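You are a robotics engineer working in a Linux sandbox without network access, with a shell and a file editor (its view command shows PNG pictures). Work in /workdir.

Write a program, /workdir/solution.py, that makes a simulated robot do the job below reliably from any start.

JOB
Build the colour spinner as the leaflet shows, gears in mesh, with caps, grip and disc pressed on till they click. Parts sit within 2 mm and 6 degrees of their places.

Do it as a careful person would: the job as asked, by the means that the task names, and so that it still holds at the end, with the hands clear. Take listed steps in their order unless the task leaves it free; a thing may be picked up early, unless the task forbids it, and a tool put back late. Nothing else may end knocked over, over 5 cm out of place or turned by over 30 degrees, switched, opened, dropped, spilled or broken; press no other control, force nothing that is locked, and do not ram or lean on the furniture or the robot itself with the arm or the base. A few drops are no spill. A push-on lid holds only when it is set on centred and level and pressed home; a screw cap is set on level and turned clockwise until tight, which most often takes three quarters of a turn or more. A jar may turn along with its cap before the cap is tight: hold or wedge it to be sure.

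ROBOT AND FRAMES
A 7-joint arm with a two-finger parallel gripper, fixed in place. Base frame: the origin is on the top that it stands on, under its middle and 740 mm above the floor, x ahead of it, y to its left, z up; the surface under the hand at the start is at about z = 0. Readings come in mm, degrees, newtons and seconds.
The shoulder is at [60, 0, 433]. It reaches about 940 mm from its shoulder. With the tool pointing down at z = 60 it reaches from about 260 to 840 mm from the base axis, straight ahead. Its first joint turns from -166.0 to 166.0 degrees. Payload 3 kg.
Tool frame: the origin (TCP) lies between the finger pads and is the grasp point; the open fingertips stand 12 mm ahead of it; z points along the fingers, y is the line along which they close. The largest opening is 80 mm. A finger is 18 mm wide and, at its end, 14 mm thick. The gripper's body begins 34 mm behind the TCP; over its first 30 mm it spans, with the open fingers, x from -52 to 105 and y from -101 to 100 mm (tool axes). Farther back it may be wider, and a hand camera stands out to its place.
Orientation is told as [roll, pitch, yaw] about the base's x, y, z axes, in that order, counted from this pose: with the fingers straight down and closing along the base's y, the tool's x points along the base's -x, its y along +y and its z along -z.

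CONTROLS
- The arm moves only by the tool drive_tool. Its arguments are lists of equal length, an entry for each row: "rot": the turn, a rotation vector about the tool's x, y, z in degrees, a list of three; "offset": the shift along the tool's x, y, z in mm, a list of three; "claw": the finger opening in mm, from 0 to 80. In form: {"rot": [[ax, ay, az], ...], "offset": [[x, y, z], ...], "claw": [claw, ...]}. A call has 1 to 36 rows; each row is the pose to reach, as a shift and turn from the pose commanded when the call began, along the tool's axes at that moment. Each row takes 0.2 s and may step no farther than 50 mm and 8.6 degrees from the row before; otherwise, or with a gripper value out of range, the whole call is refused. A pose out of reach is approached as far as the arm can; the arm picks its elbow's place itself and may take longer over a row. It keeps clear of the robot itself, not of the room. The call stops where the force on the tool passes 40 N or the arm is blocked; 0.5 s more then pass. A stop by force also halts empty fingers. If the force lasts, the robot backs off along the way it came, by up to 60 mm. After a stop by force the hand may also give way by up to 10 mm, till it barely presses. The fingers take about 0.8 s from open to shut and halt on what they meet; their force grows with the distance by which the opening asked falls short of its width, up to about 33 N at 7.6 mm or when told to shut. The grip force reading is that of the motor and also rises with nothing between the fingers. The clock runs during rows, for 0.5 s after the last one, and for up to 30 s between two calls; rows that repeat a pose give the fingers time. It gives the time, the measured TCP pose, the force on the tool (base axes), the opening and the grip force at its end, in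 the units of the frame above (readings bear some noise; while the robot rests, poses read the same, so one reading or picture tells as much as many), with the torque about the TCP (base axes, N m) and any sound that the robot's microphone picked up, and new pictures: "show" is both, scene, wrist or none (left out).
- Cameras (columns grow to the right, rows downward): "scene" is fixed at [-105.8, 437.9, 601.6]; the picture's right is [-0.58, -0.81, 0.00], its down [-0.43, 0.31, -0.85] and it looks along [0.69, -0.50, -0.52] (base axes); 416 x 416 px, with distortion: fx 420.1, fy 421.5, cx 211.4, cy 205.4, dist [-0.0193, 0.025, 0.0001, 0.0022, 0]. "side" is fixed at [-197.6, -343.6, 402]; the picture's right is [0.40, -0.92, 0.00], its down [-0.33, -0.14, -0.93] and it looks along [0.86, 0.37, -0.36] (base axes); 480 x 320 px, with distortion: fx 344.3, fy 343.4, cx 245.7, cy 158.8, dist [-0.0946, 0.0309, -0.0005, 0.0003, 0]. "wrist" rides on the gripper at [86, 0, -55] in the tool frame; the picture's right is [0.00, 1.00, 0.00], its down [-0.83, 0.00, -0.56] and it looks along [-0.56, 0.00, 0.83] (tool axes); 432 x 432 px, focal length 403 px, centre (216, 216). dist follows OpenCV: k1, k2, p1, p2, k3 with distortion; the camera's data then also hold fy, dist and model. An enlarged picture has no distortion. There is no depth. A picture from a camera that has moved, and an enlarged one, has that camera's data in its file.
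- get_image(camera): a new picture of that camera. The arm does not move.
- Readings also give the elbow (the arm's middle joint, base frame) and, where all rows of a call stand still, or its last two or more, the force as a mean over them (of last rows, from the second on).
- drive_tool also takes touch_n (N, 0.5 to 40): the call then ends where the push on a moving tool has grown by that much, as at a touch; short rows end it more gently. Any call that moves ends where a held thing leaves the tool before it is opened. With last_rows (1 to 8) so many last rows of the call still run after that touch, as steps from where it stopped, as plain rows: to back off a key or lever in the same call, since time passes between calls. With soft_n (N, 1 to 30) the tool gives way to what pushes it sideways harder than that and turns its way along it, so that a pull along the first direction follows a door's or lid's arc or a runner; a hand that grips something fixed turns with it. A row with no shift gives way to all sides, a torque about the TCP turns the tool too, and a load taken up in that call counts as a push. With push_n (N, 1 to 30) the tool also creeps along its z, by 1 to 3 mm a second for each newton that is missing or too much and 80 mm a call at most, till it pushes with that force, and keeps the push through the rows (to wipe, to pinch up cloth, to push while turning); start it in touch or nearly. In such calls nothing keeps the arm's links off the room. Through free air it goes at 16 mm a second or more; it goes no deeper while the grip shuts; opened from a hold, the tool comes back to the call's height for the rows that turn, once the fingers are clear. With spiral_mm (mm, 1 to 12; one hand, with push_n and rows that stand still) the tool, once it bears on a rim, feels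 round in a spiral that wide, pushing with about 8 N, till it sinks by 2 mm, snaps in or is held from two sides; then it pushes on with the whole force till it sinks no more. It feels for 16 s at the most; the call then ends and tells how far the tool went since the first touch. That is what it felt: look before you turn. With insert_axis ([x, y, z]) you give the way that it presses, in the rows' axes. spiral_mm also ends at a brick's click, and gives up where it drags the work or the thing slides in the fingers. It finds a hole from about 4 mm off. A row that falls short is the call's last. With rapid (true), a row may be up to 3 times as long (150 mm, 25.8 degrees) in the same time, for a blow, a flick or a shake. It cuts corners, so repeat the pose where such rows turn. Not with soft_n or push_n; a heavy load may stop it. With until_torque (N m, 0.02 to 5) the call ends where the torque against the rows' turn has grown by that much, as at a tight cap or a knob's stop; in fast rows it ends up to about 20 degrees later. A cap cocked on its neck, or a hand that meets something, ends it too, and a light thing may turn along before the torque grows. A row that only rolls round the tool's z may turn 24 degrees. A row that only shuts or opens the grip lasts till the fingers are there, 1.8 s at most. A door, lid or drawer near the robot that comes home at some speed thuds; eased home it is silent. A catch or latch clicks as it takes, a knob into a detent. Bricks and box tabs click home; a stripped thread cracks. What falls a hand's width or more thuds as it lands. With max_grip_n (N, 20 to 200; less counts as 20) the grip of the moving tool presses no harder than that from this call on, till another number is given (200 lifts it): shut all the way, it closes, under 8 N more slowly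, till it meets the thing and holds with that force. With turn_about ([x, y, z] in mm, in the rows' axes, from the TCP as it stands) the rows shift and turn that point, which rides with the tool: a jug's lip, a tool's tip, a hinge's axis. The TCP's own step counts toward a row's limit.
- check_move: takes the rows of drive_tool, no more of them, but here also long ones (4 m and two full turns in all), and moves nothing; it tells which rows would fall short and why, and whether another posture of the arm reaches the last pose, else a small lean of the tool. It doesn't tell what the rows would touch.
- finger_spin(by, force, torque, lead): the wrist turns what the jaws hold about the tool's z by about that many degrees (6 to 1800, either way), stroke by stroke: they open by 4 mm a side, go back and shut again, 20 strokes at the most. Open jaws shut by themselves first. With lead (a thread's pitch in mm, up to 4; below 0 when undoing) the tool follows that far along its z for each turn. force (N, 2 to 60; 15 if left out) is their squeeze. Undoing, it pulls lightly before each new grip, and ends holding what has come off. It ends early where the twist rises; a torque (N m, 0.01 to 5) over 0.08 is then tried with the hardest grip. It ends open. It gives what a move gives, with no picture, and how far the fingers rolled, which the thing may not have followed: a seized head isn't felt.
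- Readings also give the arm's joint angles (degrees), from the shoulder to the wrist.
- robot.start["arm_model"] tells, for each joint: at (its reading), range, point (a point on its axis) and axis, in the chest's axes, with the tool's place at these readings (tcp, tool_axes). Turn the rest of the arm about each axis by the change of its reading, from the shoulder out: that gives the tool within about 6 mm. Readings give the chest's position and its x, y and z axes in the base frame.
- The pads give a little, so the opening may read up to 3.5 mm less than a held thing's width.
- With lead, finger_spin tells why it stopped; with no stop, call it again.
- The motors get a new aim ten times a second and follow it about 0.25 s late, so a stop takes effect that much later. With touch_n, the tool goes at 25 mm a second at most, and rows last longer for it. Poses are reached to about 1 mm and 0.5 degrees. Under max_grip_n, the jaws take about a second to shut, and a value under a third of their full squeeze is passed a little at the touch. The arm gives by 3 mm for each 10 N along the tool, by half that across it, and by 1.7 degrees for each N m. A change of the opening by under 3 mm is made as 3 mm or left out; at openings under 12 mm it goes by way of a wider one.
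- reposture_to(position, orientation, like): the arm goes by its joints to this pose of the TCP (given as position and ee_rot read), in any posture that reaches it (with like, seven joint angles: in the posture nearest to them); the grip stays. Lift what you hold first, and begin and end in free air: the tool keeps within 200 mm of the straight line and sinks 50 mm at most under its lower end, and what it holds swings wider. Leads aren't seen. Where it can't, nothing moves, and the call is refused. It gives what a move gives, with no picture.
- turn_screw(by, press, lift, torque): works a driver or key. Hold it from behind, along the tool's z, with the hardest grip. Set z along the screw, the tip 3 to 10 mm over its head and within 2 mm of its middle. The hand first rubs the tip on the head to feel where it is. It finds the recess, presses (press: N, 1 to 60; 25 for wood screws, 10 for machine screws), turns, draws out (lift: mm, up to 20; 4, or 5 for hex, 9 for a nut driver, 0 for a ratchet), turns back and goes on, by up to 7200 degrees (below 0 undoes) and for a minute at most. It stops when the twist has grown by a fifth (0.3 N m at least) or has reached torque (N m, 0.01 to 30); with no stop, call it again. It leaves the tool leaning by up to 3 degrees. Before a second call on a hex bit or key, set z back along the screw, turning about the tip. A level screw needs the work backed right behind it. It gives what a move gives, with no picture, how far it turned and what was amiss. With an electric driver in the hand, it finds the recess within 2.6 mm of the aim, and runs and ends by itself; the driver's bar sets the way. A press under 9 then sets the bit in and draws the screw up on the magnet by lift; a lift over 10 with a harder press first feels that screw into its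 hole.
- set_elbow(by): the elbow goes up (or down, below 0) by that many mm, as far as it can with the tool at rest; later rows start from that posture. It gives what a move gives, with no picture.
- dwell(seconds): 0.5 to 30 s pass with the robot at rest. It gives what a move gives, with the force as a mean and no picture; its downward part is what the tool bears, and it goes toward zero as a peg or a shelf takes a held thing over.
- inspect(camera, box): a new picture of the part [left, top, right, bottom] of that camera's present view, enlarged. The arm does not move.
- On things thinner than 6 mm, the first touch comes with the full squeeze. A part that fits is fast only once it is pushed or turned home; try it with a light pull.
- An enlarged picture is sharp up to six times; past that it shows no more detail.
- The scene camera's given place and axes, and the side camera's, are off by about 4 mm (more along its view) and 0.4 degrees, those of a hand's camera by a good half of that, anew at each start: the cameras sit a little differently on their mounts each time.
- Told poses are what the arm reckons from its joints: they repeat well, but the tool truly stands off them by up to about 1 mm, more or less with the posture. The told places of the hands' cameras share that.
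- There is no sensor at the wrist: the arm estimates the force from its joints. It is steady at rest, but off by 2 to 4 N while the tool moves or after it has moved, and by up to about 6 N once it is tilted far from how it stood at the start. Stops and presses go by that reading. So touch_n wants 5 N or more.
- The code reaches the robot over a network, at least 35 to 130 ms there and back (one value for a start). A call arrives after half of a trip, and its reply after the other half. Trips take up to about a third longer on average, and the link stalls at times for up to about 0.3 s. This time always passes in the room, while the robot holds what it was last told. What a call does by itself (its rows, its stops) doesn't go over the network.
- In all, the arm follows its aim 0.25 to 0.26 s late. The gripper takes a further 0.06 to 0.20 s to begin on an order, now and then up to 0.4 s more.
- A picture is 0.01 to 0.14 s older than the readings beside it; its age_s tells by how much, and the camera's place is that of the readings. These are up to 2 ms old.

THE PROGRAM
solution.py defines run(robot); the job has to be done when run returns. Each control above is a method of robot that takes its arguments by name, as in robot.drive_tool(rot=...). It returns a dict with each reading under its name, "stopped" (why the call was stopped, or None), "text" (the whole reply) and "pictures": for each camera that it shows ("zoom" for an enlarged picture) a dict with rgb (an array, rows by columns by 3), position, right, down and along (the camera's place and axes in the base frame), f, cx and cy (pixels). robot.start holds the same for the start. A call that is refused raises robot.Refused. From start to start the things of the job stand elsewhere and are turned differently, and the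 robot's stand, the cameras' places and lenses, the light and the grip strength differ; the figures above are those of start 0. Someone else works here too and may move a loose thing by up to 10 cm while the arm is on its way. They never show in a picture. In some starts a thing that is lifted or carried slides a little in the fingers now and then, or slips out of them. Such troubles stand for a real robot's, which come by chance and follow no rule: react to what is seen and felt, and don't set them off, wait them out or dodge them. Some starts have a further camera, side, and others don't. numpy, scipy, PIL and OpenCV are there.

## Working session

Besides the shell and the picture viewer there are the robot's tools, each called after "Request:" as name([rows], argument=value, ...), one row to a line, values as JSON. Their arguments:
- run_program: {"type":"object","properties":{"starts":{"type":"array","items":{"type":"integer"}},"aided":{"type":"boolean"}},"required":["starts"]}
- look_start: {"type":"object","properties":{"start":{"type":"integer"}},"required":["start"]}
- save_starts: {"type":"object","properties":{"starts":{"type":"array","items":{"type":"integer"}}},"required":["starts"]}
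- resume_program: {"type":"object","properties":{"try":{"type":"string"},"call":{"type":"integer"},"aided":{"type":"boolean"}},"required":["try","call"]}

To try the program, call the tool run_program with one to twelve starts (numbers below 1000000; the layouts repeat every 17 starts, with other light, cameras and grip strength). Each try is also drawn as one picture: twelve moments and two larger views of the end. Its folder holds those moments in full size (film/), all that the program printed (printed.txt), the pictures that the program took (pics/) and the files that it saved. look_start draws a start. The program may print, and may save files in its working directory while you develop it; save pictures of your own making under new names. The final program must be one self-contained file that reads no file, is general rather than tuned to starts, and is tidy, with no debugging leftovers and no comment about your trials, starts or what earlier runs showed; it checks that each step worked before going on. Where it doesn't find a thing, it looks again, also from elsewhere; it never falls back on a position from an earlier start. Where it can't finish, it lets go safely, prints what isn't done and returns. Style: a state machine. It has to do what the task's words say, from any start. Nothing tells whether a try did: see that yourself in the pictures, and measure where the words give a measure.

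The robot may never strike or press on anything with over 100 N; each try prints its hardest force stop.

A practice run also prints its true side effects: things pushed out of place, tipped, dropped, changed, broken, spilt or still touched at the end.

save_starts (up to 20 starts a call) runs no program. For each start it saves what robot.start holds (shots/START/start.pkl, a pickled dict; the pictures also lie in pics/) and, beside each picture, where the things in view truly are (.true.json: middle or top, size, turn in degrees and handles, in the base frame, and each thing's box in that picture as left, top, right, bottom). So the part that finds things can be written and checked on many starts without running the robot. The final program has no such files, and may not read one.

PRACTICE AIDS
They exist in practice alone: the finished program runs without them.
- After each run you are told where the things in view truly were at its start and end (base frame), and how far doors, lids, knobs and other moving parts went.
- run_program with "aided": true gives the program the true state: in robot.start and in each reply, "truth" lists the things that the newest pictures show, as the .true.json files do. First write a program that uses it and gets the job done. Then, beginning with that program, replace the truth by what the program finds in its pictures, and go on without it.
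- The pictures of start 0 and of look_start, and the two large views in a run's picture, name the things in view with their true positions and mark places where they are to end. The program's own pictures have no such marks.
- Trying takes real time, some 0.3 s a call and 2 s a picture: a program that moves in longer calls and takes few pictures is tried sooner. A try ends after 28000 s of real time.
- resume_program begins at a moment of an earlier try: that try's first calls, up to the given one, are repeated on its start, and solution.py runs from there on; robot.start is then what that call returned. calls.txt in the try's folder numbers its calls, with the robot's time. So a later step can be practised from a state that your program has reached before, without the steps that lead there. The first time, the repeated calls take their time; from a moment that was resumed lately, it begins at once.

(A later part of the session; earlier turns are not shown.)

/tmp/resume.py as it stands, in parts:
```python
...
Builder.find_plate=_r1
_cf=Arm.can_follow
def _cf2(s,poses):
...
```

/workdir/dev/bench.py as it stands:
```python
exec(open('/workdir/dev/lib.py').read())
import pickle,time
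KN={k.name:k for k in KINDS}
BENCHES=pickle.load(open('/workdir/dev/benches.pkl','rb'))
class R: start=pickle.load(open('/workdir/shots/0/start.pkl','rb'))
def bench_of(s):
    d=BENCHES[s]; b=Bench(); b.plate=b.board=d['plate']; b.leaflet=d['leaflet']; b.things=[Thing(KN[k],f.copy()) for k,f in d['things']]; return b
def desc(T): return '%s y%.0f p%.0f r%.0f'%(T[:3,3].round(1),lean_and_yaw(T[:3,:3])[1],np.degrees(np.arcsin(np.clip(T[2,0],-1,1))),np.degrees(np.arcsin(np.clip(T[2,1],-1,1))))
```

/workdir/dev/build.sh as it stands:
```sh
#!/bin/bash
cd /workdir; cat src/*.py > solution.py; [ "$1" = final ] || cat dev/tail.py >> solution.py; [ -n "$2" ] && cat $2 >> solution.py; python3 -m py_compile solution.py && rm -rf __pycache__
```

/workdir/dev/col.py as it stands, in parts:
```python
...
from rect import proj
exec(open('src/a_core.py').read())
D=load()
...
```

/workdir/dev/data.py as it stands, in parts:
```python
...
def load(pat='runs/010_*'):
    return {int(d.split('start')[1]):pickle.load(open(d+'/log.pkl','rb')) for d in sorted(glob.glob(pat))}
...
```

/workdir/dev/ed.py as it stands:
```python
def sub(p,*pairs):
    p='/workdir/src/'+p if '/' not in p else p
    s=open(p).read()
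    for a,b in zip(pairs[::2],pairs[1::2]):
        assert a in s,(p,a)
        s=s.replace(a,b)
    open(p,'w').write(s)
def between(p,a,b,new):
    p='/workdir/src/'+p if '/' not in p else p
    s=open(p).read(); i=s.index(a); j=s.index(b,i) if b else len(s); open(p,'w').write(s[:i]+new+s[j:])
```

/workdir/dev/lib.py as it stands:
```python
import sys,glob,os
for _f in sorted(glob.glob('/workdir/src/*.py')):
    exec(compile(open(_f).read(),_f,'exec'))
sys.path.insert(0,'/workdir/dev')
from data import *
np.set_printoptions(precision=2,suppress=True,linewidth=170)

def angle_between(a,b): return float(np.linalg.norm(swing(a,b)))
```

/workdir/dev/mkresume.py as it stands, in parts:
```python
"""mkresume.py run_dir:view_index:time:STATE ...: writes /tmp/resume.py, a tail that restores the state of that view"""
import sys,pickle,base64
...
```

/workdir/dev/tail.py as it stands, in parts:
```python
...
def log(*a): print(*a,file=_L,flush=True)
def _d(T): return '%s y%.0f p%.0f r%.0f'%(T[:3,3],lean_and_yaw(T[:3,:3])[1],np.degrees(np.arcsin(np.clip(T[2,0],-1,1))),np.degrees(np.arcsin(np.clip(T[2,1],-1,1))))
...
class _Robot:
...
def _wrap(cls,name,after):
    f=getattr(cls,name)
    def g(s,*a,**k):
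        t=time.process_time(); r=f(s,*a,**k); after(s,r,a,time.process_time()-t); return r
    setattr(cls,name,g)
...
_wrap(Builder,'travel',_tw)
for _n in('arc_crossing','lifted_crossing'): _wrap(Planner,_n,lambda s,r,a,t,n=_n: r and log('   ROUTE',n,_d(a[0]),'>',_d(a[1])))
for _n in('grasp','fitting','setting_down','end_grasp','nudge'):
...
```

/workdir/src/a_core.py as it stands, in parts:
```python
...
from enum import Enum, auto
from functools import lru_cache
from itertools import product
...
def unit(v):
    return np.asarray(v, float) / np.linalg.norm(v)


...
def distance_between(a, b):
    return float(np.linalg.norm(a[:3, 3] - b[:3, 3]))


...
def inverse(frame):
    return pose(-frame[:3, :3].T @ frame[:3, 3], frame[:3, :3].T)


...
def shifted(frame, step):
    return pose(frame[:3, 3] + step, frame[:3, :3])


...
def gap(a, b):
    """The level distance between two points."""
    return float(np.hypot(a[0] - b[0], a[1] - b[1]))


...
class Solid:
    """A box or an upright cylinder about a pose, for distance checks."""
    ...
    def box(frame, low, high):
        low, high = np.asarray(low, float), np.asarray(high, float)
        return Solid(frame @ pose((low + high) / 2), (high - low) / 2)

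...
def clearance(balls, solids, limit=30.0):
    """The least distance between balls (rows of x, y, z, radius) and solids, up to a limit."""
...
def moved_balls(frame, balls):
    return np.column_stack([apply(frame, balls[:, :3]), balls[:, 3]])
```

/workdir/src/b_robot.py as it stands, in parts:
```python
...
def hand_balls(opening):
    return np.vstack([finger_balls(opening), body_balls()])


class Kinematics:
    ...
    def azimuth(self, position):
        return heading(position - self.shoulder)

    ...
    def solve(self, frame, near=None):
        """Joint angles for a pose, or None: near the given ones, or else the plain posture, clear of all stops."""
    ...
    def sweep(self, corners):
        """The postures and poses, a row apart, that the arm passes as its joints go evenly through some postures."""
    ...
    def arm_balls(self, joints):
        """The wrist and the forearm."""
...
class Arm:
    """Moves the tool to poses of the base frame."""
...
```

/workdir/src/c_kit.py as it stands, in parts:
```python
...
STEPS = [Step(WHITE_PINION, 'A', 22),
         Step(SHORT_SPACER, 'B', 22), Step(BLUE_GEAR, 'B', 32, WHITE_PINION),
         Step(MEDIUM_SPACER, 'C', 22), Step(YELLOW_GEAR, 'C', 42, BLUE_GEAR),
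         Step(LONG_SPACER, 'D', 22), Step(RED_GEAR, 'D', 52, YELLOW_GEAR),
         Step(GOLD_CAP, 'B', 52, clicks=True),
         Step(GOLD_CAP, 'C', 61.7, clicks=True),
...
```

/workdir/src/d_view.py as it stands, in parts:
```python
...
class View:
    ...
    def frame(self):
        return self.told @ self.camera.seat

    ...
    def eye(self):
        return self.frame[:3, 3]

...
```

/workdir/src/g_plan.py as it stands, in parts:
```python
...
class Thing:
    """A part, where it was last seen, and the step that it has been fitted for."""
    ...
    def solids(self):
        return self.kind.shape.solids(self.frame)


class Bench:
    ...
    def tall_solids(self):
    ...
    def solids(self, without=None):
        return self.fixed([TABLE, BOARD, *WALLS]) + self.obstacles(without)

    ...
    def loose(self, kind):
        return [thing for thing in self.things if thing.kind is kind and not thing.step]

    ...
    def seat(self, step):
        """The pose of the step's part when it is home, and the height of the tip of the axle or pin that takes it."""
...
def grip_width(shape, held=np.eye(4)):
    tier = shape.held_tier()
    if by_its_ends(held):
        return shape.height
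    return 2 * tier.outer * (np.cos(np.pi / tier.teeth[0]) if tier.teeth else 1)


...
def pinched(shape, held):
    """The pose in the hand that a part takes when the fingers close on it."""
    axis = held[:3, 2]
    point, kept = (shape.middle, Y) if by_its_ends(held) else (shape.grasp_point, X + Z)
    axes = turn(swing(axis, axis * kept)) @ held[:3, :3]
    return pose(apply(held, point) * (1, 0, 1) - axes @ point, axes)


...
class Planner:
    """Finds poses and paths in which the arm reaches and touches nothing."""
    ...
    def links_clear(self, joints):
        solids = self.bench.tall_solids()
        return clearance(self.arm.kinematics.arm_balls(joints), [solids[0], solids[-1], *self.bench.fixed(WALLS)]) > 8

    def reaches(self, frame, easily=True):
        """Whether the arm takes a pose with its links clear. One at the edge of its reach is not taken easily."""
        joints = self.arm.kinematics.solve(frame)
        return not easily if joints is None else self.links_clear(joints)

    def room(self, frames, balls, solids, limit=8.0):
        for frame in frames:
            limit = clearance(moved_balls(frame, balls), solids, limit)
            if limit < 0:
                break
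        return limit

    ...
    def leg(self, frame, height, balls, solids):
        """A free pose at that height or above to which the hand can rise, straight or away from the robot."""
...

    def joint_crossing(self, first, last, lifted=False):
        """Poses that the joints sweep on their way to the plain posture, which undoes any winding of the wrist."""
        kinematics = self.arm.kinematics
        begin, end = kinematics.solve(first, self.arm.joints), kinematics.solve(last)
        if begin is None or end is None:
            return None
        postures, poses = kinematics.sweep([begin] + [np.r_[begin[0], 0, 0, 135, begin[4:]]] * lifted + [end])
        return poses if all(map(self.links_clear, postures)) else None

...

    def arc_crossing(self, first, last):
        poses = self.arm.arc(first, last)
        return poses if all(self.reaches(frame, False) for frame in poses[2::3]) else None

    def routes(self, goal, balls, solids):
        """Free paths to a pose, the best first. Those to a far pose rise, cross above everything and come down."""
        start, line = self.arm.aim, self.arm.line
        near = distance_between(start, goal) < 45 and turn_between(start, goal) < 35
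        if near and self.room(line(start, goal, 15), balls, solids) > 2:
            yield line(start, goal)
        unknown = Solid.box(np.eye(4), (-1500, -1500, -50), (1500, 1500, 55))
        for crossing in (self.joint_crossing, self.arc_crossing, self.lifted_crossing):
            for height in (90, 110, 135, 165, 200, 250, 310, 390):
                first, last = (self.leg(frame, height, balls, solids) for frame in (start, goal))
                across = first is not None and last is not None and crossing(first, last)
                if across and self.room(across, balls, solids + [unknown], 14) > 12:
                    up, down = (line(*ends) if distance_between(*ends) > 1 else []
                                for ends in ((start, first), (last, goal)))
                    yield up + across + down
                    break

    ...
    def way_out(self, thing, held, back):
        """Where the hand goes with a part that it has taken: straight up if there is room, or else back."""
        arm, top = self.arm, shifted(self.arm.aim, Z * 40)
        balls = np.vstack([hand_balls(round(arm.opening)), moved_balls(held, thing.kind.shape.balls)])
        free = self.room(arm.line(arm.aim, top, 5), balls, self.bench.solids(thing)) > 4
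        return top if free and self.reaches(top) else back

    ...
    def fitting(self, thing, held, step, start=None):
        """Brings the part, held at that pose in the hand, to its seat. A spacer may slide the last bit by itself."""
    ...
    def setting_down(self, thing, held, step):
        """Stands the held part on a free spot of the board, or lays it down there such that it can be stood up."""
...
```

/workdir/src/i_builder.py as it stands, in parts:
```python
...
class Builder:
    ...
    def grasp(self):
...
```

```bash
cd /workdir && cat > dev/t_wound.py <<'E'
exec(open('/workdir/dev/bench.py').read())
rng=np.random.default_rng(1)
def follows(K,joints,poses):
    for p in poses:
        j=K.solve(p,joints)
        if j is None or np.abs(j-joints).max()>70: return None
        joints=j
    return joints
def make():
    cases=[]
    for s in BENCHES:
        b=bench_of(s); arm=Arm(R); pl=Planner(arm,b); K=arm.kinematics
        for st in STEPS:
            th=b.loose(st.kind)[0]; g=pl.grasp(th,st)
            if g:
                held=pinched(th.kind.shape,inverse(g.tool)@th.frame); arm.aim=shifted(g.tool,Z*8); arm.opening=grip_width(th.kind.shape,held)
                start=arm.aim=pl.way_out(th,held,shifted(g.hover,Z*8))
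                p=pl.fitting(th,held,st) or pl.setting_down(th,held,st)
                if p and gap(start[:3,3],K.shoulder)<420:
                    balls=np.vstack([hand_balls(round(arm.opening)),moved_balls(held,th.kind.shape.balls)]); got=[]
                    az=K.azimuth(start[:3,3])
                    for _ in range(30):
                        seed=np.array([az+rng.uniform(-60,60),rng.uniform(20,50),rng.uniform(-55,55),rng.uniform(130,170),rng.uniform(-130,130),rng.uniform(-30,40),rng.uniform(-200,110)])
                        j=K.solve(start,seed)
                        if j is not None and abs(j[2])<60 and j[1]>0 and abs(j[4])<135 and pl.links_clear(j) and K.solve(g.tool,j) is not None and all(np.abs(j-o).max()>35 for o in got): got.append(j)
                    for j in got[:5]: cases.append(dict(s=s,step=str(st),start=start,joints=j,goal=p.hover,balls=balls,things=[(t.kind.name,t.frame.copy()) for t in b.things if t is not th]))
            th.frame=b.seat(st)[0]; th.step=st
    pickle.dump(cases,open('/workdir/dev/wound.pkl','wb')); print(len(cases))
def test(cases):
    out=[]
    for c in cases:
        b=bench_of(c['s']); b.things=[Thing(KN[k],f) for k,f in c['things']]; arm=Arm(R); pl=Planner(arm,b); arm.aim=arm.at=c['start']; arm.joints=c['joints']
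        t=time.process_time(); n=0; ok=False
        for path in pl.routes(c['goal'],c['balls'],b.solids()):
            n+=1
            if follows(arm.kinematics,c['joints'],path) is not None: ok=True; break
        out.append((ok,n,time.process_time()-t))
    return out
if __name__=='__main__':
    if sys.argv[1]=='make': make()
    cases=pickle.load(open('/workdir/dev/wound.pkl','rb'))
    if sys.argv[1]=='bad': cases=[c for c,o in zip(cases,pickle.load(open('/workdir/dev/wound_old.pkl','rb'))) if not o[0]]
    out=test(cases)
    if sys.argv[1]=='make': pickle.dump(out,open('/workdir/dev/wound_old.pkl','wb'))
    print('no route',sum(not o[0] for o in out),'of',len(out),'max cpu %.1f'%max(o[2] for o in out))
    for c,o in list((c,o) for c,o in zip(cases,out) if not o[0])[:25]: print(c['s'],c['step'][:14],desc(c['start']),c['joints'].round(),'>',desc(c['goal']),o[1],'%.1f'%o[2])
E
OMP_NUM_THREADS=1 timeout 560 python3 dev/t_wound.py make
```

```text
172
no route 14 of 172 max cpu 1.5
18 yellow gear on [ 115.7 -216.6   84.6] y63 p-15 r0 [ -63.   38.  -32.  153. -106.  -27.  -49.] > [ 293.7 -385.8  141.9] y78 p-15 r-0 2 0.9
21 crank gear on  [287.5 144.2  84.3] y-174 p-10 r-0 [  61.   42.  -41.  146. -107.  -31.  -54.] > [351.4 270.7 151.9] y15 p-10 r-0 3 0.6
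22 crank gear on  [ 326.7 -112.9   83. ] y-41 p5 r-0 [   4.   39.  -39.  147. -102.  -25.  114.] > [455.9 -57.2 149.1] y10 p5 r-0 2 0.7
28 tall pinion on [ 332.9 -223.3   99.3] y10 p-0 r-0 [ -64.   37.   35.  136.  118.  -23. -165.] > [ 384.3 -393.4  148.9] y10 p-0 r0 3 0.3
28 tall pinion on [ 332.9 -223.3   99.3] y10 p-0 r-0 [ -13.   38.  -37.  137. -115.  -24.   63.] > [ 384.3 -393.4  148.9] y10 p-0 r0 3 0.3
28 crank gear on  [ 157.9 -274.4   79.6] y-132 p25 r2 [-129.   57.   50.  132.  134.  -32.  -92.] > [ 312.1 -326.6  149.8] y-45 p-0 r-0 1 1.0
31 medium spacer  [ 203.4 -237.    83.2] y-83 p10 r0 [-98.  44.  45. 144. 113. -28. -90.] > [ 303.3 -387.9  139.1] y-47 p10 r-0 1 1.2
32 yellow gear on [ 116.4 -215.6   84.4] y63 p-15 r0 [ -60.   39.  -34.  153. -105.  -28.  -51.] > [ 294.5 -385.3  141.8] y78 p-15 r-0 2 0.9
32 crank gear on  [ 100.5 -312.3   86.2] y-149 p-0 r0 [-112.   38.   41.  150.   90.  -24.  -19.] > [ 267.8 -348.8  150.2] y115 p0 r0 1 1.5
32 axle cap on ax [ 333.5 -286.5   74.7] y-129 p-0 r-0 [ -27.   44.  -28.  123. -129.  -25. -147.] > [ 295.2 -382.   131.7] y-99 p-0 r0 3 0.6
32 crank grip on  [ 180.1 -368.4   64.8] y-139 p-0 r-0 [ -51.   45.  -30.  126. -121.  -24. -171.] > [ 261.1 -345.7  141.8] y-43 p-0 r0 3 0.6
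32 crank grip on  [ 180.1 -368.4   64.8] y-139 p-0 r-0 [-104.   51.   43.  129.  103.  -33.  -40.] > [ 261.1 -345.7  141.8] y-43 p-0 r0 2 0.8
33 medium spacer  [318.9 122.6  75.1] y49 p5 r-0 [ 65.  46. -48. 149. -93. -30.  69.] > [384.3 300.8 143.7] y49 p5 r-0 3 0.3
33 crank gear on  [291.5  63.1  72.3] y75 p15 r-0 [ 111.   56.  -49.  160.   97.   38. -108.] > [342.5 256.  147.6] y-130 p15 r0 3 0.9
```

```bash
cd /workdir && cat > /tmp/var.py <<'E'
import sys; sys.argv=['x']; __name__='m'
exec(open('/workdir/dev/t_wound.py').read())
cases=pickle.load(open('/workdir/dev/wound.pkl','rb')); cases=[c for c,o in zip(cases,pickle.load(open('/workdir/dev/wound_old.pkl','rb'))) if not o[0]]
unknown = Solid.box(np.eye(4), (-1500, -1500, -50), (1500, 1500, 55))
def legs(self, frame, height, balls, solids):
    rise = max(0.0, height - frame[2, 3])
    outward = unit((frame[:3, 3] - self.arm.kinematics.shoulder) * (1, 1, 0))
    least = min(2, self.room([frame], balls, solids) - 0.5)
    tops = [shifted(frame, Z * rise + outward * share * max(rise, 20)) for share in (0, 0.5, 1, 1.5)]
    return [top for top in tops if self.room([top], balls, solids, 14) > 12 and self.room(self.arm.line(frame, top, 12), balls, solids) > least and self.reaches(top, False)]
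def mk(allfirst,vias):
    def routes(self,goal,balls,solids):
        start,line,K=self.arm.aim,self.arm.line,self.arm.kinematics
        for via in vias:
          for height in (90, 110, 135, 165, 200, 250, 310, 390):
            last=self.leg(goal,height,balls,solids)
            fs=legs(self,start,height,balls,solids) if allfirst else [self.leg(start,height,balls,solids)]
            for first in fs:
                if first is None or last is None: continue
                be,en=K.solve(first,self.arm.joints),K.solve(last)
                if be is None or en is None: continue
                po,ps=K.sweep([be]+via(be,en)+[en])
                if all(map(self.links_clear,po)) and self.room(ps,balls,solids+[unknown],14)>12:
                    up,down=(line(*e) if distance_between(*e)>1 else [] for e in ((start,first),(last,goal)))
                    yield up+ps+down
    return routes
e=lambda a,b: np.array([0,-a,0,-b,0,0,0])
for name,af,vias in [('all',1,[lambda b,n:[]]),('mid20',0,[lambda b,n:[(b+n)/2+e(20,0)]]),('both15',0,[lambda b,n:[b+e(15,0),n+e(15,0)]]),('both15,10',0,[lambda b,n:[b+e(15,10),n+e(15,10)]]),
   ('wrist first',0,[lambda b,n:[b+e(15,0),np.r_[(b+e(15,0))[:5],n[5],b[6]]]]),('all+both',1,[lambda b,n:[],lambda b,n:[b+e(15,0),n+e(15,0)]]),('all+mid',1,[lambda b,n:[],lambda b,n:[(b+n)/2+e(20,0)]])]:
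    Planner.routes=mk(af,vias); out=test(cases); print(name,''.join(str(o[1]) if o[0] else '-' for o in out),[o[1] for o in out if not o[0]],'%.1f'%max(o[2] for o in out))
E
OMP_NUM_THREADS=1 timeout 560 python3 /tmp/var.py
```

```text
all -------------12 [3, 4, 0, 7, 6, 0, 2, 3, 1, 10, 9, 2, 7] 4.2
mid20 -1-33----11--- [1, 1, 1, 2, 1, 1, 2, 3, 7] 1.1
both15 11-45----14--- [1, 2, 2, 2, 4, 2, 3, 7] 1.1
both15,10 11-55--1-11--- [1, 0, 2, 3, 2, 3, 7] 1.2
wrist first -1111-1-111111 [0, 2, 0] 0.7
all+both 45-2020--1281118--12 [1, 3, 11, 4, 18] 5.3
all+mid 55-915-11841110-1812 [1, 1, 4] 4.6
```

```bash
cd /workdir && python3 - <<'E'
s=open('/tmp/var.py').read()
i=s.index("for name,af,vias")
s=s[:i]+'''
cases.append(None)
def W(a,q=None,el=0):
    def f(b,n):
        r=b+e(a,el); return [r,np.r_[r[:5],max(b[5],n[5] if q is None else q),b[6]]]
    return f
def W1(a,q):
    def f(b,n):
        r=b+e(a,0); return [np.r_[r[:5],max(b[5],q),b[6]]]
    return f
cases.pop()
for name,af,vias in [('W15',0,[W(15)]),('W15,25',0,[W(15,25)]),('W25,25',0,[W(25,25)]),('W8,25',0,[W(8,25)]),('W0,25',0,[W(0,25)]),('W0,40',0,[W(0,40)]),('1:15,25',0,[W1(15,25)]),('1:15,40',0,[W1(15,40)]),('1:25,40',0,[W1(25,40)]),('1:0,40',0,[W1(0,40)]),('all W15',1,[W(15,30)]),('all 1:15,40',1,[W1(15,40)])]:
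    Planner.routes=mk(af,vias); out=test(cases); print(name,' '.join(str(o[1]) if o[0] else '-' for o in out),[o[1] for o in out if not o[0]],'%.1f'%max(o[2] for o in out))
'''
open('/tmp/var2.py','w').write(s)
E
OMP_NUM_THREADS=1 timeout 560 python3 /tmp/var2.py
```

```text
W15 - 1 1 1 1 - 1 - 1 1 1 1 1 - [0, 2, 0, 7] 1.2
W15,25 - - 1 1 1 1 1 - 1 1 1 1 - - [0, 0, 0, 0, 7] 1.2
W25,25 - 1 1 1 1 1 1 - 1 1 1 1 1 - [0, 0, 7] 1.3
W8,25 - - - 1 1 - - - 1 1 - - - - [0, 0, 0, 0, 0, 0, 0, 0, 0, 5] 1.2
W0,25 - - - 1 1 - - - 1 1 - - - - [0, 0, 0, 0, 0, 0, 0, 0, 0, 4] 1.2
W0,40 - - - 1 1 - - - 1 1 - - - - [0, 0, 0, 0, 0, 0, 0, 0, 0, 4] 1.2
1:15,25 - - - 1 1 1 1 - 1 1 1 1 - - [0, 0, 0, 0, 0, 7] 1.3
1:15,40 - - - 1 1 1 1 - 1 1 - 1 - - [0, 0, 0, 0, 0, 0, 6] 1.3
1:25,40 - - - 1 1 1 1 - 1 1 1 1 - - [0, 0, 0, 0, 0, 7] 1.4
1:0,40 - - - 1 1 - - - 1 1 - - - - [0, 0, 0, 0, 0, 0, 0, 0, 0, 4] 1.2
all W15 - 1 1 1 1 1 1 - 1 1 1 1 1 23 [0, 0] 3.4
all 1:15,40 - 1 - 1 1 1 1 - 1 1 - 1 1 19 [0, 0, 0, 0] 3.3
```

```bash
cd /workdir && python3 - <<'E'
s=open('/tmp/var2.py').read()
i=s.index("for name,af,vias")
s=s[:i]+'''
for k in (0,7,13):
    c=cases[k]; b=bench_of(c['s']); b.things=[Thing(KN[k],f) for k,f in c['things']]; arm=Arm(R); pl=Planner(arm,b); arm.aim=arm.at=c['start']; arm.joints=c['joints']; K=arm.kinematics; balls=c['balls']; solids=b.solids()
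    print(k,desc(c['start']),c['joints'],desc(c['goal']))
    for h in (90,110,135,200):
      for f in legs(pl,arm.aim,h,balls,solids)[:2]:
        l=pl.leg(c['goal'],h,balls,solids)
        if f is None or l is None: print(h,'leg',f is None,l is None); continue
        be,en=K.solve(f,arm.joints),K.solve(l)
        if be is None or en is None: print(h,'solve',be,en); continue
        for v in (W(15,25),W(25,25),W(35,25)):
            po,ps=K.sweep([be]+v(be,en)+[en])
            print('   ',h,be.round(),en.round(),len(ps),'links',[min(round(clearance(K.arm_balls(j),[s],200)) for j in po) for s in (b.tall_solids()[0],b.tall_solids()[-1])],'room',[round(pl.room(ps,balls,[s],99)) for s in b.tall_solids()+[unknown]], round(pl.room(ps,balls,solids,99)),follows(K,be,ps) is not None)
'''
open('/tmp/var3.py','w').write(s)
E
OMP_NUM_THREADS=1 timeout 560 python3 /tmp/var3.py | cut -c1-220
```

```text
0 [ 115.7 -216.6   84.6] y63 p-15 r0 [ -62.62   38.15  -32.45  152.92 -106.49  -26.97  -49.13] [ 293.7 -385.8  141.9] y78 p-15 r-0
    90 [ -62.   37.  -33.  153. -109.  -27.  -47.] [ -63.   22.    3.  137.   16.   33. -153.] 18 links [175, 77] room [65, 88, 99, -5, 25] -5 True
    90 [ -62.   37.  -33.  153. -109.  -27.  -47.] [ -63.   22.    3.  137.   16.   33. -153.] 20 links [175, 77] room [66, 89, 99, 10, 32] 10 True
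    90 [ -62.   37.  -33.  153. -109.  -27.  -47.] [ -63.   22.    3.  137.   16.   33. -153.] 22 links [175, 77] room [66, 89, 99, 31, 33] 31 True
    90 [ -61.   38.  -33.  151. -111.  -28.  -43.] [ -63.   22.    3.  137.   16.   33. -153.] 18 links [182, 75] room [73, 97, 99, -7, 28] -7 True
    90 [ -61.   38.  -33.  151. -111.  -28.  -43.] [ -63.   22.    3.  137.   16.   33. -153.] 20 links [183, 76] room [74, 98, 99, 10, 33] 10 True
    90 [ -61.   38.  -33.  151. -111.  -28.  -43.] [ -63.   22.    3.  137.   16.   33. -153.] 22 links [183, 76] room [74, 98, 99, 24, 34] 24 True
    110 [ -61.   34.  -34.  152. -117.  -28.  -38.] [ -63.   22.    3.  137.   16.   33. -153.] 18 links [196, 90] room [77, 97, 97, 4, 45] 4 True
    110 [ -61.   34.  -34.  152. -117.  -28.  -38.] [ -63.   22.    3.  137.   16.   33. -153.] 21 links [196, 90] room [77, 98, 98, 18, 52] 18 True
    110 [ -61.   34.  -34.  152. -117.  -28.  -38.] [ -63.   22.    3.  137.   16.   33. -153.] 23 links [197, 90] room [78, 98, 98, 35, 52] 35 True
    110 [ -59.   35.  -34.  150. -119.  -29.  -35.] [ -63.   22.    3.  137.   16.   33. -153.] 19 links [200, 85] room [86, 99, 99, -2, 48] -2 True
    110 [ -59.   35.  -34.  150. -119.  -29.  -35.] [ -63.   22.    3.  137.   16.   33. -153.] 21 links [200, 85] room [87, 99, 99, 14, 53] 14 True
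    110 [ -59.   35.  -34.  150. -119.  -29.  -35.] [ -63.   22.    3.  137.   16.   33. -153.] 24 links [200, 85] room [87, 99, 99, 30, 54] 30 True
    135 [ -58.   29.  -36.  152. -127.  -29.  -28.] [ -63.   22.    3.  137.   16.   33. -153.] 19 links [200, 101] room [96, 99, 98, 11, 58] 11 True
    135 [ -58.   29.  -36.  152. -127.  -29.  -28.] [ -63.   22.    3.  137.   16.   33. -153.] 22 links [200, 99] room [91, 99, 95, 27, 63] 27 True
    135 [ -58.   29.  -36.  152. -127.  -29.  -28.] [ -63.   22.    3.  137.   16.   33. -153.] 24 links [200, 100] room [92, 99, 95, 44, 63] 39 True
    135 [ -57.   31.  -36.  147. -128.  -32.  -23.] [ -63.   22.    3.  137.   16.   33. -153.] 20 links [200, 91] room [99, 99, 99, -10, 59] -10 True
    135 [ -57.   31.  -36.  147. -128.  -32.  -23.] [ -63.   22.    3.  137.   16.   33. -153.] 23 links [200, 91] room [99, 99, 99, 11, 63] 11 True
    135 [ -57.   31.  -36.  147. -128.  -32.  -23.] [ -63.   22.    3.  137.   16.   33. -153.] 25 links [200, 91] room [99, 99, 99, 44, 63] 39 True
200 solve None [ -63.69   13.51    2.52  138.63   14.12   40.13 -150.73]
200 solve None [ -63.69   13.51    2.52  138.63   14.12   40.13 -150.73]
7 [ 116.4 -215.6   84.4] y63 p-15 r0 [ -60.2    38.87  -34.31  153.32 -104.85  -28.15  -50.64] [ 294.5 -385.3  141.8] y78 p-15 r-0
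    90 [ -60.   38.  -35.  153. -107.  -28.  -49.] [ -63.   22.    3.  137.   16.   33. -154.] 18 links [173, 52] room [64, 87, 98, -6, 23] -6 True
    90 [ -60.   38.  -35.  153. -107.  -28.  -49.] [ -63.   22.    3.  137.   16.   33. -154.] 20 links [174, 52] room [65, 88, 99, -9, 32] -9 True
    90 [ -60.   38.  -35.  153. -107.  -28.  -49.] [ -63.   22.    3.  137.   16.   33. -154.] 22 links [174, 52] room [65, 88, 99, 4, 32] 4 True
    90 [ -59.   39.  -35.  151. -109.  -29.  -45.] [ -63.   22.    3.  137.   16.   33. -154.] 18 links [181, 50] room [72, 96, 99, -11, 26] -11 True
    90 [ -59.   39.  -35.  151. -109.  -29.  -45.] [ -63.   22.    3.  137.   16.   33. -154.] 20 links [181, 50] room [73, 97, 99, -13, 33] -13 True
    90 [ -59.   39.  -35.  151. -109.  -29.  -45.] [ -63.   22.    3.  137.   16.   33. -154.] 22 links [181, 51] room [73, 97, 99, -2, 33] -2 True
    110 [ -59.   34.  -36.  153. -115.  -28.  -40.] [ -63.   22.    3.  137.   16.   33. -154.] 18 links [194, 65] room [76, 96, 96, -2, 43] -2 True
    110 [ -59.   34.  -36.  153. -115.  -28.  -40.] [ -63.   22.    3.  137.   16.   33. -154.] 20 links [195, 65] room [77, 97, 97, -4, 52] -4 True
    110 [ -59.   34.  -36.  153. -115.  -28.  -40.] [ -63.   22.    3.  137.   16.   33. -154.] 23 links [195, 65] room [77, 97, 97, 8, 52] 8 True
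    110 [ -57.   35.  -36.  150. -117.  -30.  -37.] [ -63.   22.    3.  137.   16.   33. -154.] 19 links [200, 60] room [85, 99, 99, -2, 46] -2 True
    110 [ -57.   35.  -36.  150. -117.  -30.  -37.] [ -63.   22.    3.  137.   16.   33. -154.] 21 links [200, 61] room [86, 99, 99, -5, 53] -5 True
    110 [ -57.   35.  -36.  150. -117.  -30.  -37.] [ -63.   22.    3.  137.   16.   33. -154.] 23 links [200, 61] room [86, 99, 99, 5, 53] 5 True
    135 [ -56.   29.  -38.  152. -126.  -29.  -29.] [ -63.   22.    3.  137.   16.   33. -154.] 19 links [200, 76] room [94, 99, 97, -12, 57] -12 True
    135 [ -56.   29.  -38.  152. -126.  -29.  -29.] [ -63.   22.    3.  137.   16.   33. -154.] 22 links [200, 75] room [90, 99, 94, 0, 63] 0 True
    135 [ -56.   29.  -38.  152. -126.  -29.  -29.] [ -63.   22.    3.  137.   16.   33. -154.] 24 links [200, 75] room [90, 99, 94, 21, 63] 21 True
    135 [ -55.   32.  -38.  147. -127.  -33.  -25.] [ -63.   22.    3.  137.   16.   33. -154.] 20 links [200, 66] room [99, 99, 99, -15, 58] -15 True
    135 [ -55.   32.  -38.  147. -127.  -33.  -25.] [ -63.   22.    3.  137.   16.   33. -154.] 23 links [200, 66] room [99, 99, 99, -13, 63] -13 True
    135 [ -55.   32.  -38.  147. -127.  -33.  -25.] [ -63.   22.    3.  137.   16.   33. -154.] 25 links [200, 66] room [99, 99, 99, 17, 63] 17 True
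200 solve None [ -63.55   13.52    2.5   138.61   14.01   40.18 -150.94]
200 solve None [ -63.55   13.52    2.5   138.61   14.01   40.18 -150.94]
13 [291.5  63.1  72.3] y75 p15 r-0 [ 111.04   56.36  -48.95  160.47   97.44   38.44 -107.88] [342.5 256.  147.6] y-130 p15 r0
    90 [ 110.   50.  -51.  163.   92.   34. -106.] [  34.   17.    6.  165.   -3.  -16. -187.] 26 links [137, 178] room [38, 68, 53, 64, 0] 28 False
    90 [ 110.   50.  -51.  163.   92.   34. -106.] [  34.   17.    6.  165.   -3.  -16. -187.] 27 links [137, 179] room [38, 77, 74, 64, 8] 31 False
    90 [ 110.   50.  -51.  163.   92.   34. -106.] [  34.   17.    6.  165.   -3.  -16. -187.] 29 links [137, 179] room [38, 77, 75, 65, 8] 35 False
    90 [ 108.   50.  -51.  161.   91.   34. -107.] [  34.   17.    6.  165.   -3.  -16. -187.] 26 links [139, 173] room [44, 75, 62, 59, 0] 28 False
    90 [ 108.   50.  -51.  161.   91.   34. -107.] [  34.   17.    6.  165.   -3.  -16. -187.] 27 links [141, 174] room [46, 86, 83, 59, 9] 31 False
    90 [ 108.   50.  -51.  161.   91.   34. -107.] [  34.   17.    6.  165.   -3.  -16. -187.] 29 links [141, 174] room [46, 86, 85, 60, 9] 34 False
    110 [ 109.   42.  -54.  165.   84.   29. -102.] [  34.   17.    6.  165.   -3.  -16. -187.] 24 links [154, 186] room [55, 85, 63, 71, 17] 31 False
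    110 [ 109.   42.  -54.  165.   84.   29. -102.] [  34.   17.    6.  165.   -3.  -16. -187.] 25 links [156, 186] room [55, 87, 75, 72, 28] 34 False
    110 [ 109.   42.  -54.  165.   84.   29. -102.] [  34.   17.    6.  165.   -3.  -16. -187.] 27 links [156, 186] room [55, 87, 75, 72, 28] 39 False
    110 [ 107.   43.  -54.  163.   80.   29. -101.] [  34.   17.    6.  165.   -3.  -16. -187.] 25 links [157, 179] room [67, 98, 79, 64, 17] 31 False
    110 [ 107.   43.  -54.  163.   80.   29. -101.] [  34.   17.    6.  165.   -3.  -16. -187.] 25 links [163, 179] room [67, 99, 93, 64, 30] 35 False
    110 [ 107.   43.  -54.  163.   80.   29. -101.] [  34.   17.    6.  165.   -3.  -16. -187.] 27 links [164, 179] room [67, 99, 93, 65, 30] 40 False
    135 [109.  29. -59. 170.  66.  20. -91.] [  34.   17.    6.  165.   -3.  -16. -187.] 26 links [171, 191] room [77, 99, 67, 83, 42] 36 False
    135 [109.  29. -59. 170.  66.  20. -91.] [  34.   17.    6.  165.   -3.  -16. -187.] 28 links [173, 191] room [65, 99, 73, 80, 53] 40 False
    135 [109.  29. -59. 170.  66.  20. -91.] [  34.   17.    6.  165.   -3.  -16. -187.] 29 links [173, 191] room [74, 99, 73, 81, 53] 44 False
    135 [106.  32. -60. 166.  62.  23. -91.] [  34.   17.    6.  165.   -3.  -16. -187.] 27 links [171, 184] room [95, 99, 97, 71, 40] 35 False
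    135 [106.  32. -60. 166.  62.  23. -91.] [  34.   17.    6.  165.   -3.  -16. -187.] 28 links [173, 183] room [95, 99, 99, 69, 55] 40 False
    135 [106.  32. -60. 166.  62.  23. -91.] [  34.   17.    6.  165.   -3.  -16. -187.] 30 links [173, 183] room [95, 99, 99, 69, 55] 44 False
200 solve None [  17.21    4.59   15.38  165.77  -33.11   -5.64 -164.07]
    200 [128.  27. -93. 166.  33.  32. -74.] [  17.    5.   15.  166.  -33.   -6. -164.] 25 links [200, 184] room [99, 99, 99, 76, 69] 74 False
    200 [128.  27. -93. 166.  33.  32. -74.] [  17.    5.   15.  166.  -33.   -6. -164.] 26 links [200, 188] room [99, 99, 99, 75, 86] 75 True
    200 [128.  27. -93. 166.  33.  32. -74.] [  17.    5.   15.  166.  -33.   -6. -164.] 28 links [200, 188] room [99, 99, 99, 75, 85] 75 False
```

```bash
cd /workdir && python3 - <<'E'
exec(open('dev/ed.py').read())
between('g_plan.py','    def joint_crossing(','    def arc_crossing(','''    def joint_crossing(self, first, last, corners=lambda begin: []):
        """Poses that the joints sweep on their way to the plain posture, which undoes any winding of the wrist."""
        kinematics = self.arm.kinematics
        begin, end = kinematics.solve(first, self.arm.joints), kinematics.solve(last)
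        if begin is None or end is None:
            return None
        postures, poses = kinematics.sweep([begin, *corners(begin), end])
        return poses if all(map(self.links_clear, postures)) else None

    def lifted_crossing(self, first, last):
        return self.joint_crossing(first, last, lambda begin: [np.r_[begin[0], 0, 0, 135, begin[4:]]])

    def unbending_crossing(self, lift, first, last):
        """For a wrist that is bent over backward: the shoulder lifts the hand, and then the wrist alone unbends."""
        def corners(begin):
            lifted = np.r_[begin[0], begin[1] - lift, begin[2:]]
            return [lifted, np.r_[lifted[:5], max(begin[5], 25), begin[6]]]

        return self.joint_crossing(first, last, corners)

''')
sub('g_plan.py','''        for crossing in (self.joint_crossing, self.arc_crossing, self.lifted_crossing):
''','''        unbending = [partial(self.unbending_crossing, lift) for lift in (25, 35)]
        for crossing in (self.joint_crossing, self.arc_crossing, self.lifted_crossing, *unbending):
''')
sub('a_core.py','from functools import lru_cache','from functools import lru_cache, partial')
sub('/workdir/dev/tail.py',"for _n in('arc_crossing','lifted_crossing'): _wrap(Planner,_n,lambda s,r,a,t,n=_n: r and log('   ROUTE',n,_d(a[0]),'>',_d(a[1])))","for _n in('arc_crossing','lifted_crossing','unbending_crossing'): _wrap(Planner,_n,lambda s,r,a,t,n=_n: r and log('   ROUTE',n,_d(a[-2]),'>',_d(a[-1])))")
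E
grep -n "partial" src/*.py; OMP_NUM_THREADS=1 timeout 560 python3 dev/t_wound.py all
python3 - <<'E'
s=open('/tmp/resume.py').read()
i=s.index('_cf=Arm.can_follow')
open('/tmp/resume2.py','w').write(s[:i])
E
dev/build.sh dev /tmp/resume2.py
```

```text
src/a_core.py:11:from functools import lru_cache, partial
src/g_plan.py:307:        unbending = [partial(self.unbending_crossing, lift) for lift in (25, 35)]
no route 2 of 172 max cpu 2.6
32 yellow gear on [ 116.4 -215.6   84.4] y63 p-15 r0 [ -60.   39.  -34.  153. -105.  -28.  -51.] > [ 294.5 -385.3  141.8] y78 p-15 r-0 2 2.6
33 crank gear on  [291.5  63.1  72.3] y75 p15 r-0 [ 111.   56.  -49.  160.   97.   38. -108.] > [342.5 256.  147.6] y-130 p15 r0 5 1.6
```

Request:
resume_program(try="055_start230", call=186)

```text
start 230: the program ran to its end; ended at 579 s after 257 calls; force stops 0; side effects: none; picture: runs/059_start230/film.png
truly, at the start (base frame, mm): gear plate middle [392.0, 308.0, 46.0], turned -135.0 degrees; tall pinion middle [522.0, 369.0, 38.0], turned -77.0 degrees; short spacer middle [380.0, 526.0, 5.0], turned 40.0 degrees; medium spacer middle [207.0, 244.0, 22.0], turned -140.0 degrees; long spacer middle [532.0, 533.0, 27.0], turned 175.0 degrees; double gear middle [563.0, 458.0, 22.0], turned 77.0 degrees; double gear middle [216.0, 117.0, 22.0], turned -135.0 degrees; crank gear middle [320.0, 87.0, 13.0], turned -134.0 degrees; axle cap middle [462.0, 619.0, 7.0], turned 65.0 degrees; axle cap middle [340.0, 428.0, 19.0], turned -43.0 degrees; axle cap middle [231.0, 62.0, 19.0], turned 159.0 degrees; crank grip middle [229.0, 307.0, 20.0], turned -69.0 degrees; colour disc middle [401.0, 455.0, 18.0], turned -135.0 degrees; colour spinner leaflet middle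 [639.0, 191.0, 133.0], turned -131.0 degrees
truly, at the end (base frame, mm): gear plate middle [393.0, 308.0, 46.0], turned -135.0 degrees; tall pinion middle [429.0, 344.0, 48.0], turned -122.0 degrees; medium spacer middle [380.0, 296.0, 32.0], turned -81.0 degrees; long spacer middle [356.0, 271.0, 37.0], turned -125.0 degrees; double gear middle [405.0, 320.0, 42.0], turned 101.0 degrees; double gear middle [380.0, 296.0, 52.0], turned -132.0 degrees; crank gear middle [356.0, 271.0, 65.0], turned -134.0 degrees; axle cap middle [356.0, 271.0, 78.0], turned 107.0 degrees; axle cap middle [405.0, 320.0, 58.0], turned -18.0 degrees; axle cap middle [380.0, 296.0, 68.0], turned -166.0 degrees; crank grip middle [344.0, 258.0, 75.0], turned 62.0 degrees; colour disc middle [429.0, 344.0, 72.0], turned -135.0 degrees; gear project board middle [364.0, 336.0, 10.0], turned -135.0 degrees; colour spinner leaflet middle [639.0, 191.0, 133.0], turned -131.0 degrees
The colour spinner is built.
```

```bash
cd /workdir && head -24 runs/059_start230/log.txt | cut -c1-220; python3 dev/an.py 59
python3 - <<'E'
s=open('/tmp/var3.py').read()
s=s.replace('for k in (0,7,13)','for k in (7,)').replace("(W(15,25),W(25,25),W(35,25))","(W(35,25),W(45,25))").replace("(90,110,135,200)","(110,135,165)").replace("print(k,desc","print([None if x is None else x[:3,3] for x in [pl.leg(arm.aim,h,balls,solids) for h in (110,135,165)]]); print(k,desc")
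open('/tmp/var3.py','w').write(s)
E
OMP_NUM_THREADS=1 python3 /tmp/var3.py | cut -c1-220
```

```text
restored 4
> APPROACH #1 t240 cpu0 yellow gear on axle C
joints [-20.2, 42.1, 49.9, 157.8, 108.8, -16.4, -56.1] [217.1 116.2  83.9] y-27 p20 r0 model [ 23.5  22.   16.2 166.3  87.8  12.  -22.7] [-20.2  42.1  49.9 157.8 108.8 -16.4 -56.1] range [-164.  -99. -164.    6. -164.  -
   plan fitting [381.9 295.2  65.9] y-12 p20 r0 c1 0.0s
   #2 set_e {'by': 150} t242 [217.4, 115.7, 84.0] F [-0.6, 0.8, 0.4] op 21.4 out of reach, approached as far as the arm can: row 1
   ROUTE arc_crossing [225.1 122.2  90. ] y-27 p20 r0 > [404.9 290.4 135.5] y-12 p20 r0
   CHECK 3 would fall short: row 5, 6, 7 (row 5: joint 5, 6 at its end (1 is at the shoulder); short by 31.0 mm and 2.0 degrees; another posture of the arm reaches the last pose)
   ROUTE lifted_crossing [225.1 122.2  90. ] y-27 p20 r0 > [404.9 290.4 135.5] y-12 p20 r0
   ROUTE lifted_crossing [217.1 116.3 110. ] y-27 p20 r0 > [404.9 290.4 135.5] y-12 p20 r0
   ROUTE lifted_crossing [278.7 161.8 135. ] y-27 p20 r0 > [404.9 290.4 135.5] y-12 p20 r0
   ROUTE unbending_crossing [225.1 122.2  90. ] y-27 p20 r0 > [404.9 290.4 135.5] y-12 p20 r0
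   v0 held yellow gear q0.59 moved [ 0.5 -0.3  0.8] turned [0.2 1.  0.1]  1.6s
   plate moved 0.61 0.18 -0.00deg
   v2 sight axle tip q0.86 True
   plan fitting [382.2 294.8  66.6] y-12 p19 r0 c0 0.0s
> INSERT #9 t253 cpu5 
   #13 drive {'touch_n': 16.0} t260 [382.5, 294.7, 66.3] F [-1.6, 1.2, 2.6] op 21.4 
> VERIFY #16 t264 cpu5 
   plate moved -0.52 0.12 0.04deg
   v3 upright yellow gear q0.60 [17.2  0.1 41.6] tilt1.4 spin-165.1  0.7s
> NEXT_STEP #21 t267 cpu6 
> APPROACH #21 t267 cpu6 long spacer on axle D
   plan grasp [531.4 533.5  44. ] y-25 p-0 r0 c3 3.1s
   v4 loose long spacer q0.69 [-257.8  -60.7   11.9] tilt0.1 spin136.4  0.5s
059_start230 #256 t579 cpu54 aiv_..:::agccDagccipv_:KF
    yellow gearC| ROUTE arc_crossing [225.1 122.2 90. ] y-27 p20 r0 > [404.9 290.4 135.5] y-12 p20 r0
    yellow gearC| CHECK 3 would fall short: row 5, 6, 7 (row 5: joint 5, 6 at its end (1 is at the shoulder); short by 31.0 mm and 2.0 degrees; another posture of the a
    yellow gearC| ROUTE lifted_crossing [225.1 122.2 90. ] y-27 p20 r0 > [404.9 290.4 135.5] y-12 p20 r0
    yellow gearC| ROUTE lifted_crossing [217.1 116.3 110. ] y-27 p20 r0 > [404.9 290.4 135.5] y-12 p20 r0
    yellow gearC| ROUTE lifted_crossing [278.7 161.8 135. ] y-27 p20 r0 > [404.9 290.4 135.5] y-12 p20 r0
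    yellow gearC| ROUTE unbending_crossing [225.1 122.2 90. ] y-27 p20 r0 > [404.9 290.4 135.5] y-12 p20 r0
[array([ 126.09, -252.7 ,  110.  ]), array([ 135.6 , -288.98,  135.  ]), array([ 136.79, -293.53,  165.  ])]
7 [ 116.4 -215.6   84.4] y63 p-15 r0 [ -60.2    38.87  -34.31  153.32 -104.85  -28.15  -50.64] [ 294.5 -385.3  141.8] y78 p-15 r-0
    110 [ -59.   34.  -36.  153. -115.  -28.  -40.] [ -63.   22.    3.  137.   16.   33. -154.] 23 links [195, 65] room [77, 97, 97, 8, 52] 8 True
    110 [ -59.   34.  -36.  153. -115.  -28.  -40.] [ -63.   22.    3.  137.   16.   33. -154.] 25 links [195, 65] room [77, 97, 97, 32, 52] 32 True
    110 [ -57.   35.  -36.  150. -117.  -30.  -37.] [ -63.   22.    3.  137.   16.   33. -154.] 23 links [200, 61] room [86, 99, 99, 5, 53] 5 True
    110 [ -57.   35.  -36.  150. -117.  -30.  -37.] [ -63.   22.    3.  137.   16.   33. -154.] 26 links [200, 61] room [86, 99, 99, 32, 53] 32 True
    135 [ -56.   29.  -38.  152. -126.  -29.  -29.] [ -63.   22.    3.  137.   16.   33. -154.] 24 links [200, 75] room [90, 99, 94, 21, 63] 21 True
    135 [ -56.   29.  -38.  152. -126.  -29.  -29.] [ -63.   22.    3.  137.   16.   33. -154.] 27 links [200, 75] room [90, 99, 94, 50, 63] 39 True
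    135 [ -55.   32.  -38.  147. -127.  -33.  -25.] [ -63.   22.    3.  137.   16.   33. -154.] 25 links [200, 66] room [99, 99, 99, 17, 63] 17 True
    135 [ -55.   32.  -38.  147. -127.  -33.  -25.] [ -63.   22.    3.  137.   16.   33. -154.] 27 links [200, 67] room [99, 99, 99, 55, 63] 39 True
    165 [ -54.   24.  -40.  152. -136.  -31.  -17.] [ -63.   19.    3.  138.   15.   36. -153.] 26 links [200, 93] room [99, 99, 94, 38, 86] 38 True
    165 [ -54.   24.  -40.  152. -136.  -31.  -17.] [ -63.   19.    3.  138.   15.   36. -153.] 28 links [200, 93] room [99, 99, 94, 77, 86] 62 True
165 solve None [ -63.28   18.81    2.56  137.95   15.38   35.65 -152.5 ]
```

View /workdir/runs/059_start230/film.png

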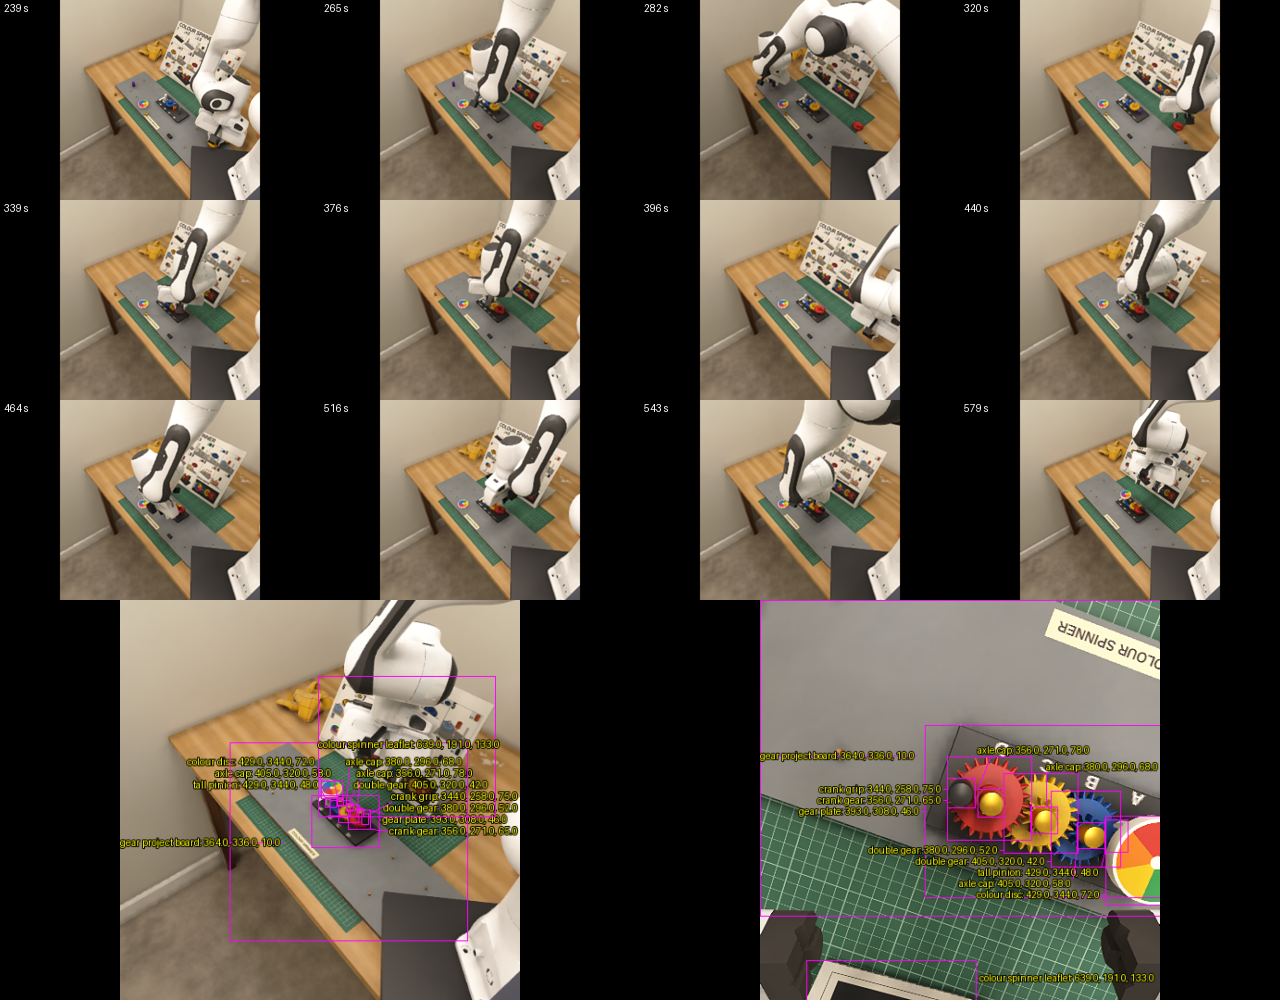

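```bash
cd /workdir && sed -i 's/for lift in (25, 35)\]/for lift in (25, 35, 45)]/' src/g_plan.py && OMP_NUM_THREADS=1 timeout 560 python3 dev/t_wound.py all && dev/build.sh final && cp solution.py dev/solution_final_060.py && diff dev/solution_final_053.py solution.py; awk 'length>120' solution.py | wc -l
```

```text
no route 1 of 172 max cpu 2.6
33 crank gear on  [291.5  63.1  72.3] y75 p15 r-0 [ 111.   56.  -49.  160.   97.   38. -108.] > [342.5 256.  147.6] y-130 p15 r0 6 1.7
11c11
< from functools import lru_cache
---
> from functools import lru_cache, partial
1310c1310
<     def joint_crossing(self, first, last, lifted=False):
---
>     def joint_crossing(self, first, last, corners=lambda begin: []):
1316c1316
<         postures, poses = kinematics.sweep([begin] + [np.r_[begin[0], 0, 0, 135, begin[4:]]] * lifted + [end])
---
>         postures, poses = kinematics.sweep([begin, *corners(begin), end])
1320c1320,1328
<         return self.joint_crossing(first, last, lifted=True)
---
>         return self.joint_crossing(first, last, lambda begin: [np.r_[begin[0], 0, 0, 135, begin[4:]]])
> 
>     def unbending_crossing(self, lift, first, last):
>         """For a wrist that is bent over backward: the shoulder lifts the hand, and then the wrist alone unbends."""
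>         def corners(begin):
>             lifted = np.r_[begin[0], begin[1] - lift, begin[2:]]
>             return [lifted, np.r_[lifted[:5], max(begin[5], 25), begin[6]]]
> 
>         return self.joint_crossing(first, last, corners)
1333c1341,1342
<         for crossing in (self.joint_crossing, self.arc_crossing, self.lifted_crossing):
---
>         unbending = [partial(self.unbending_crossing, lift) for lift in (25, 35, 45)]
>         for crossing in (self.joint_crossing, self.arc_crossing, self.lifted_crossing, *unbending):
0
```

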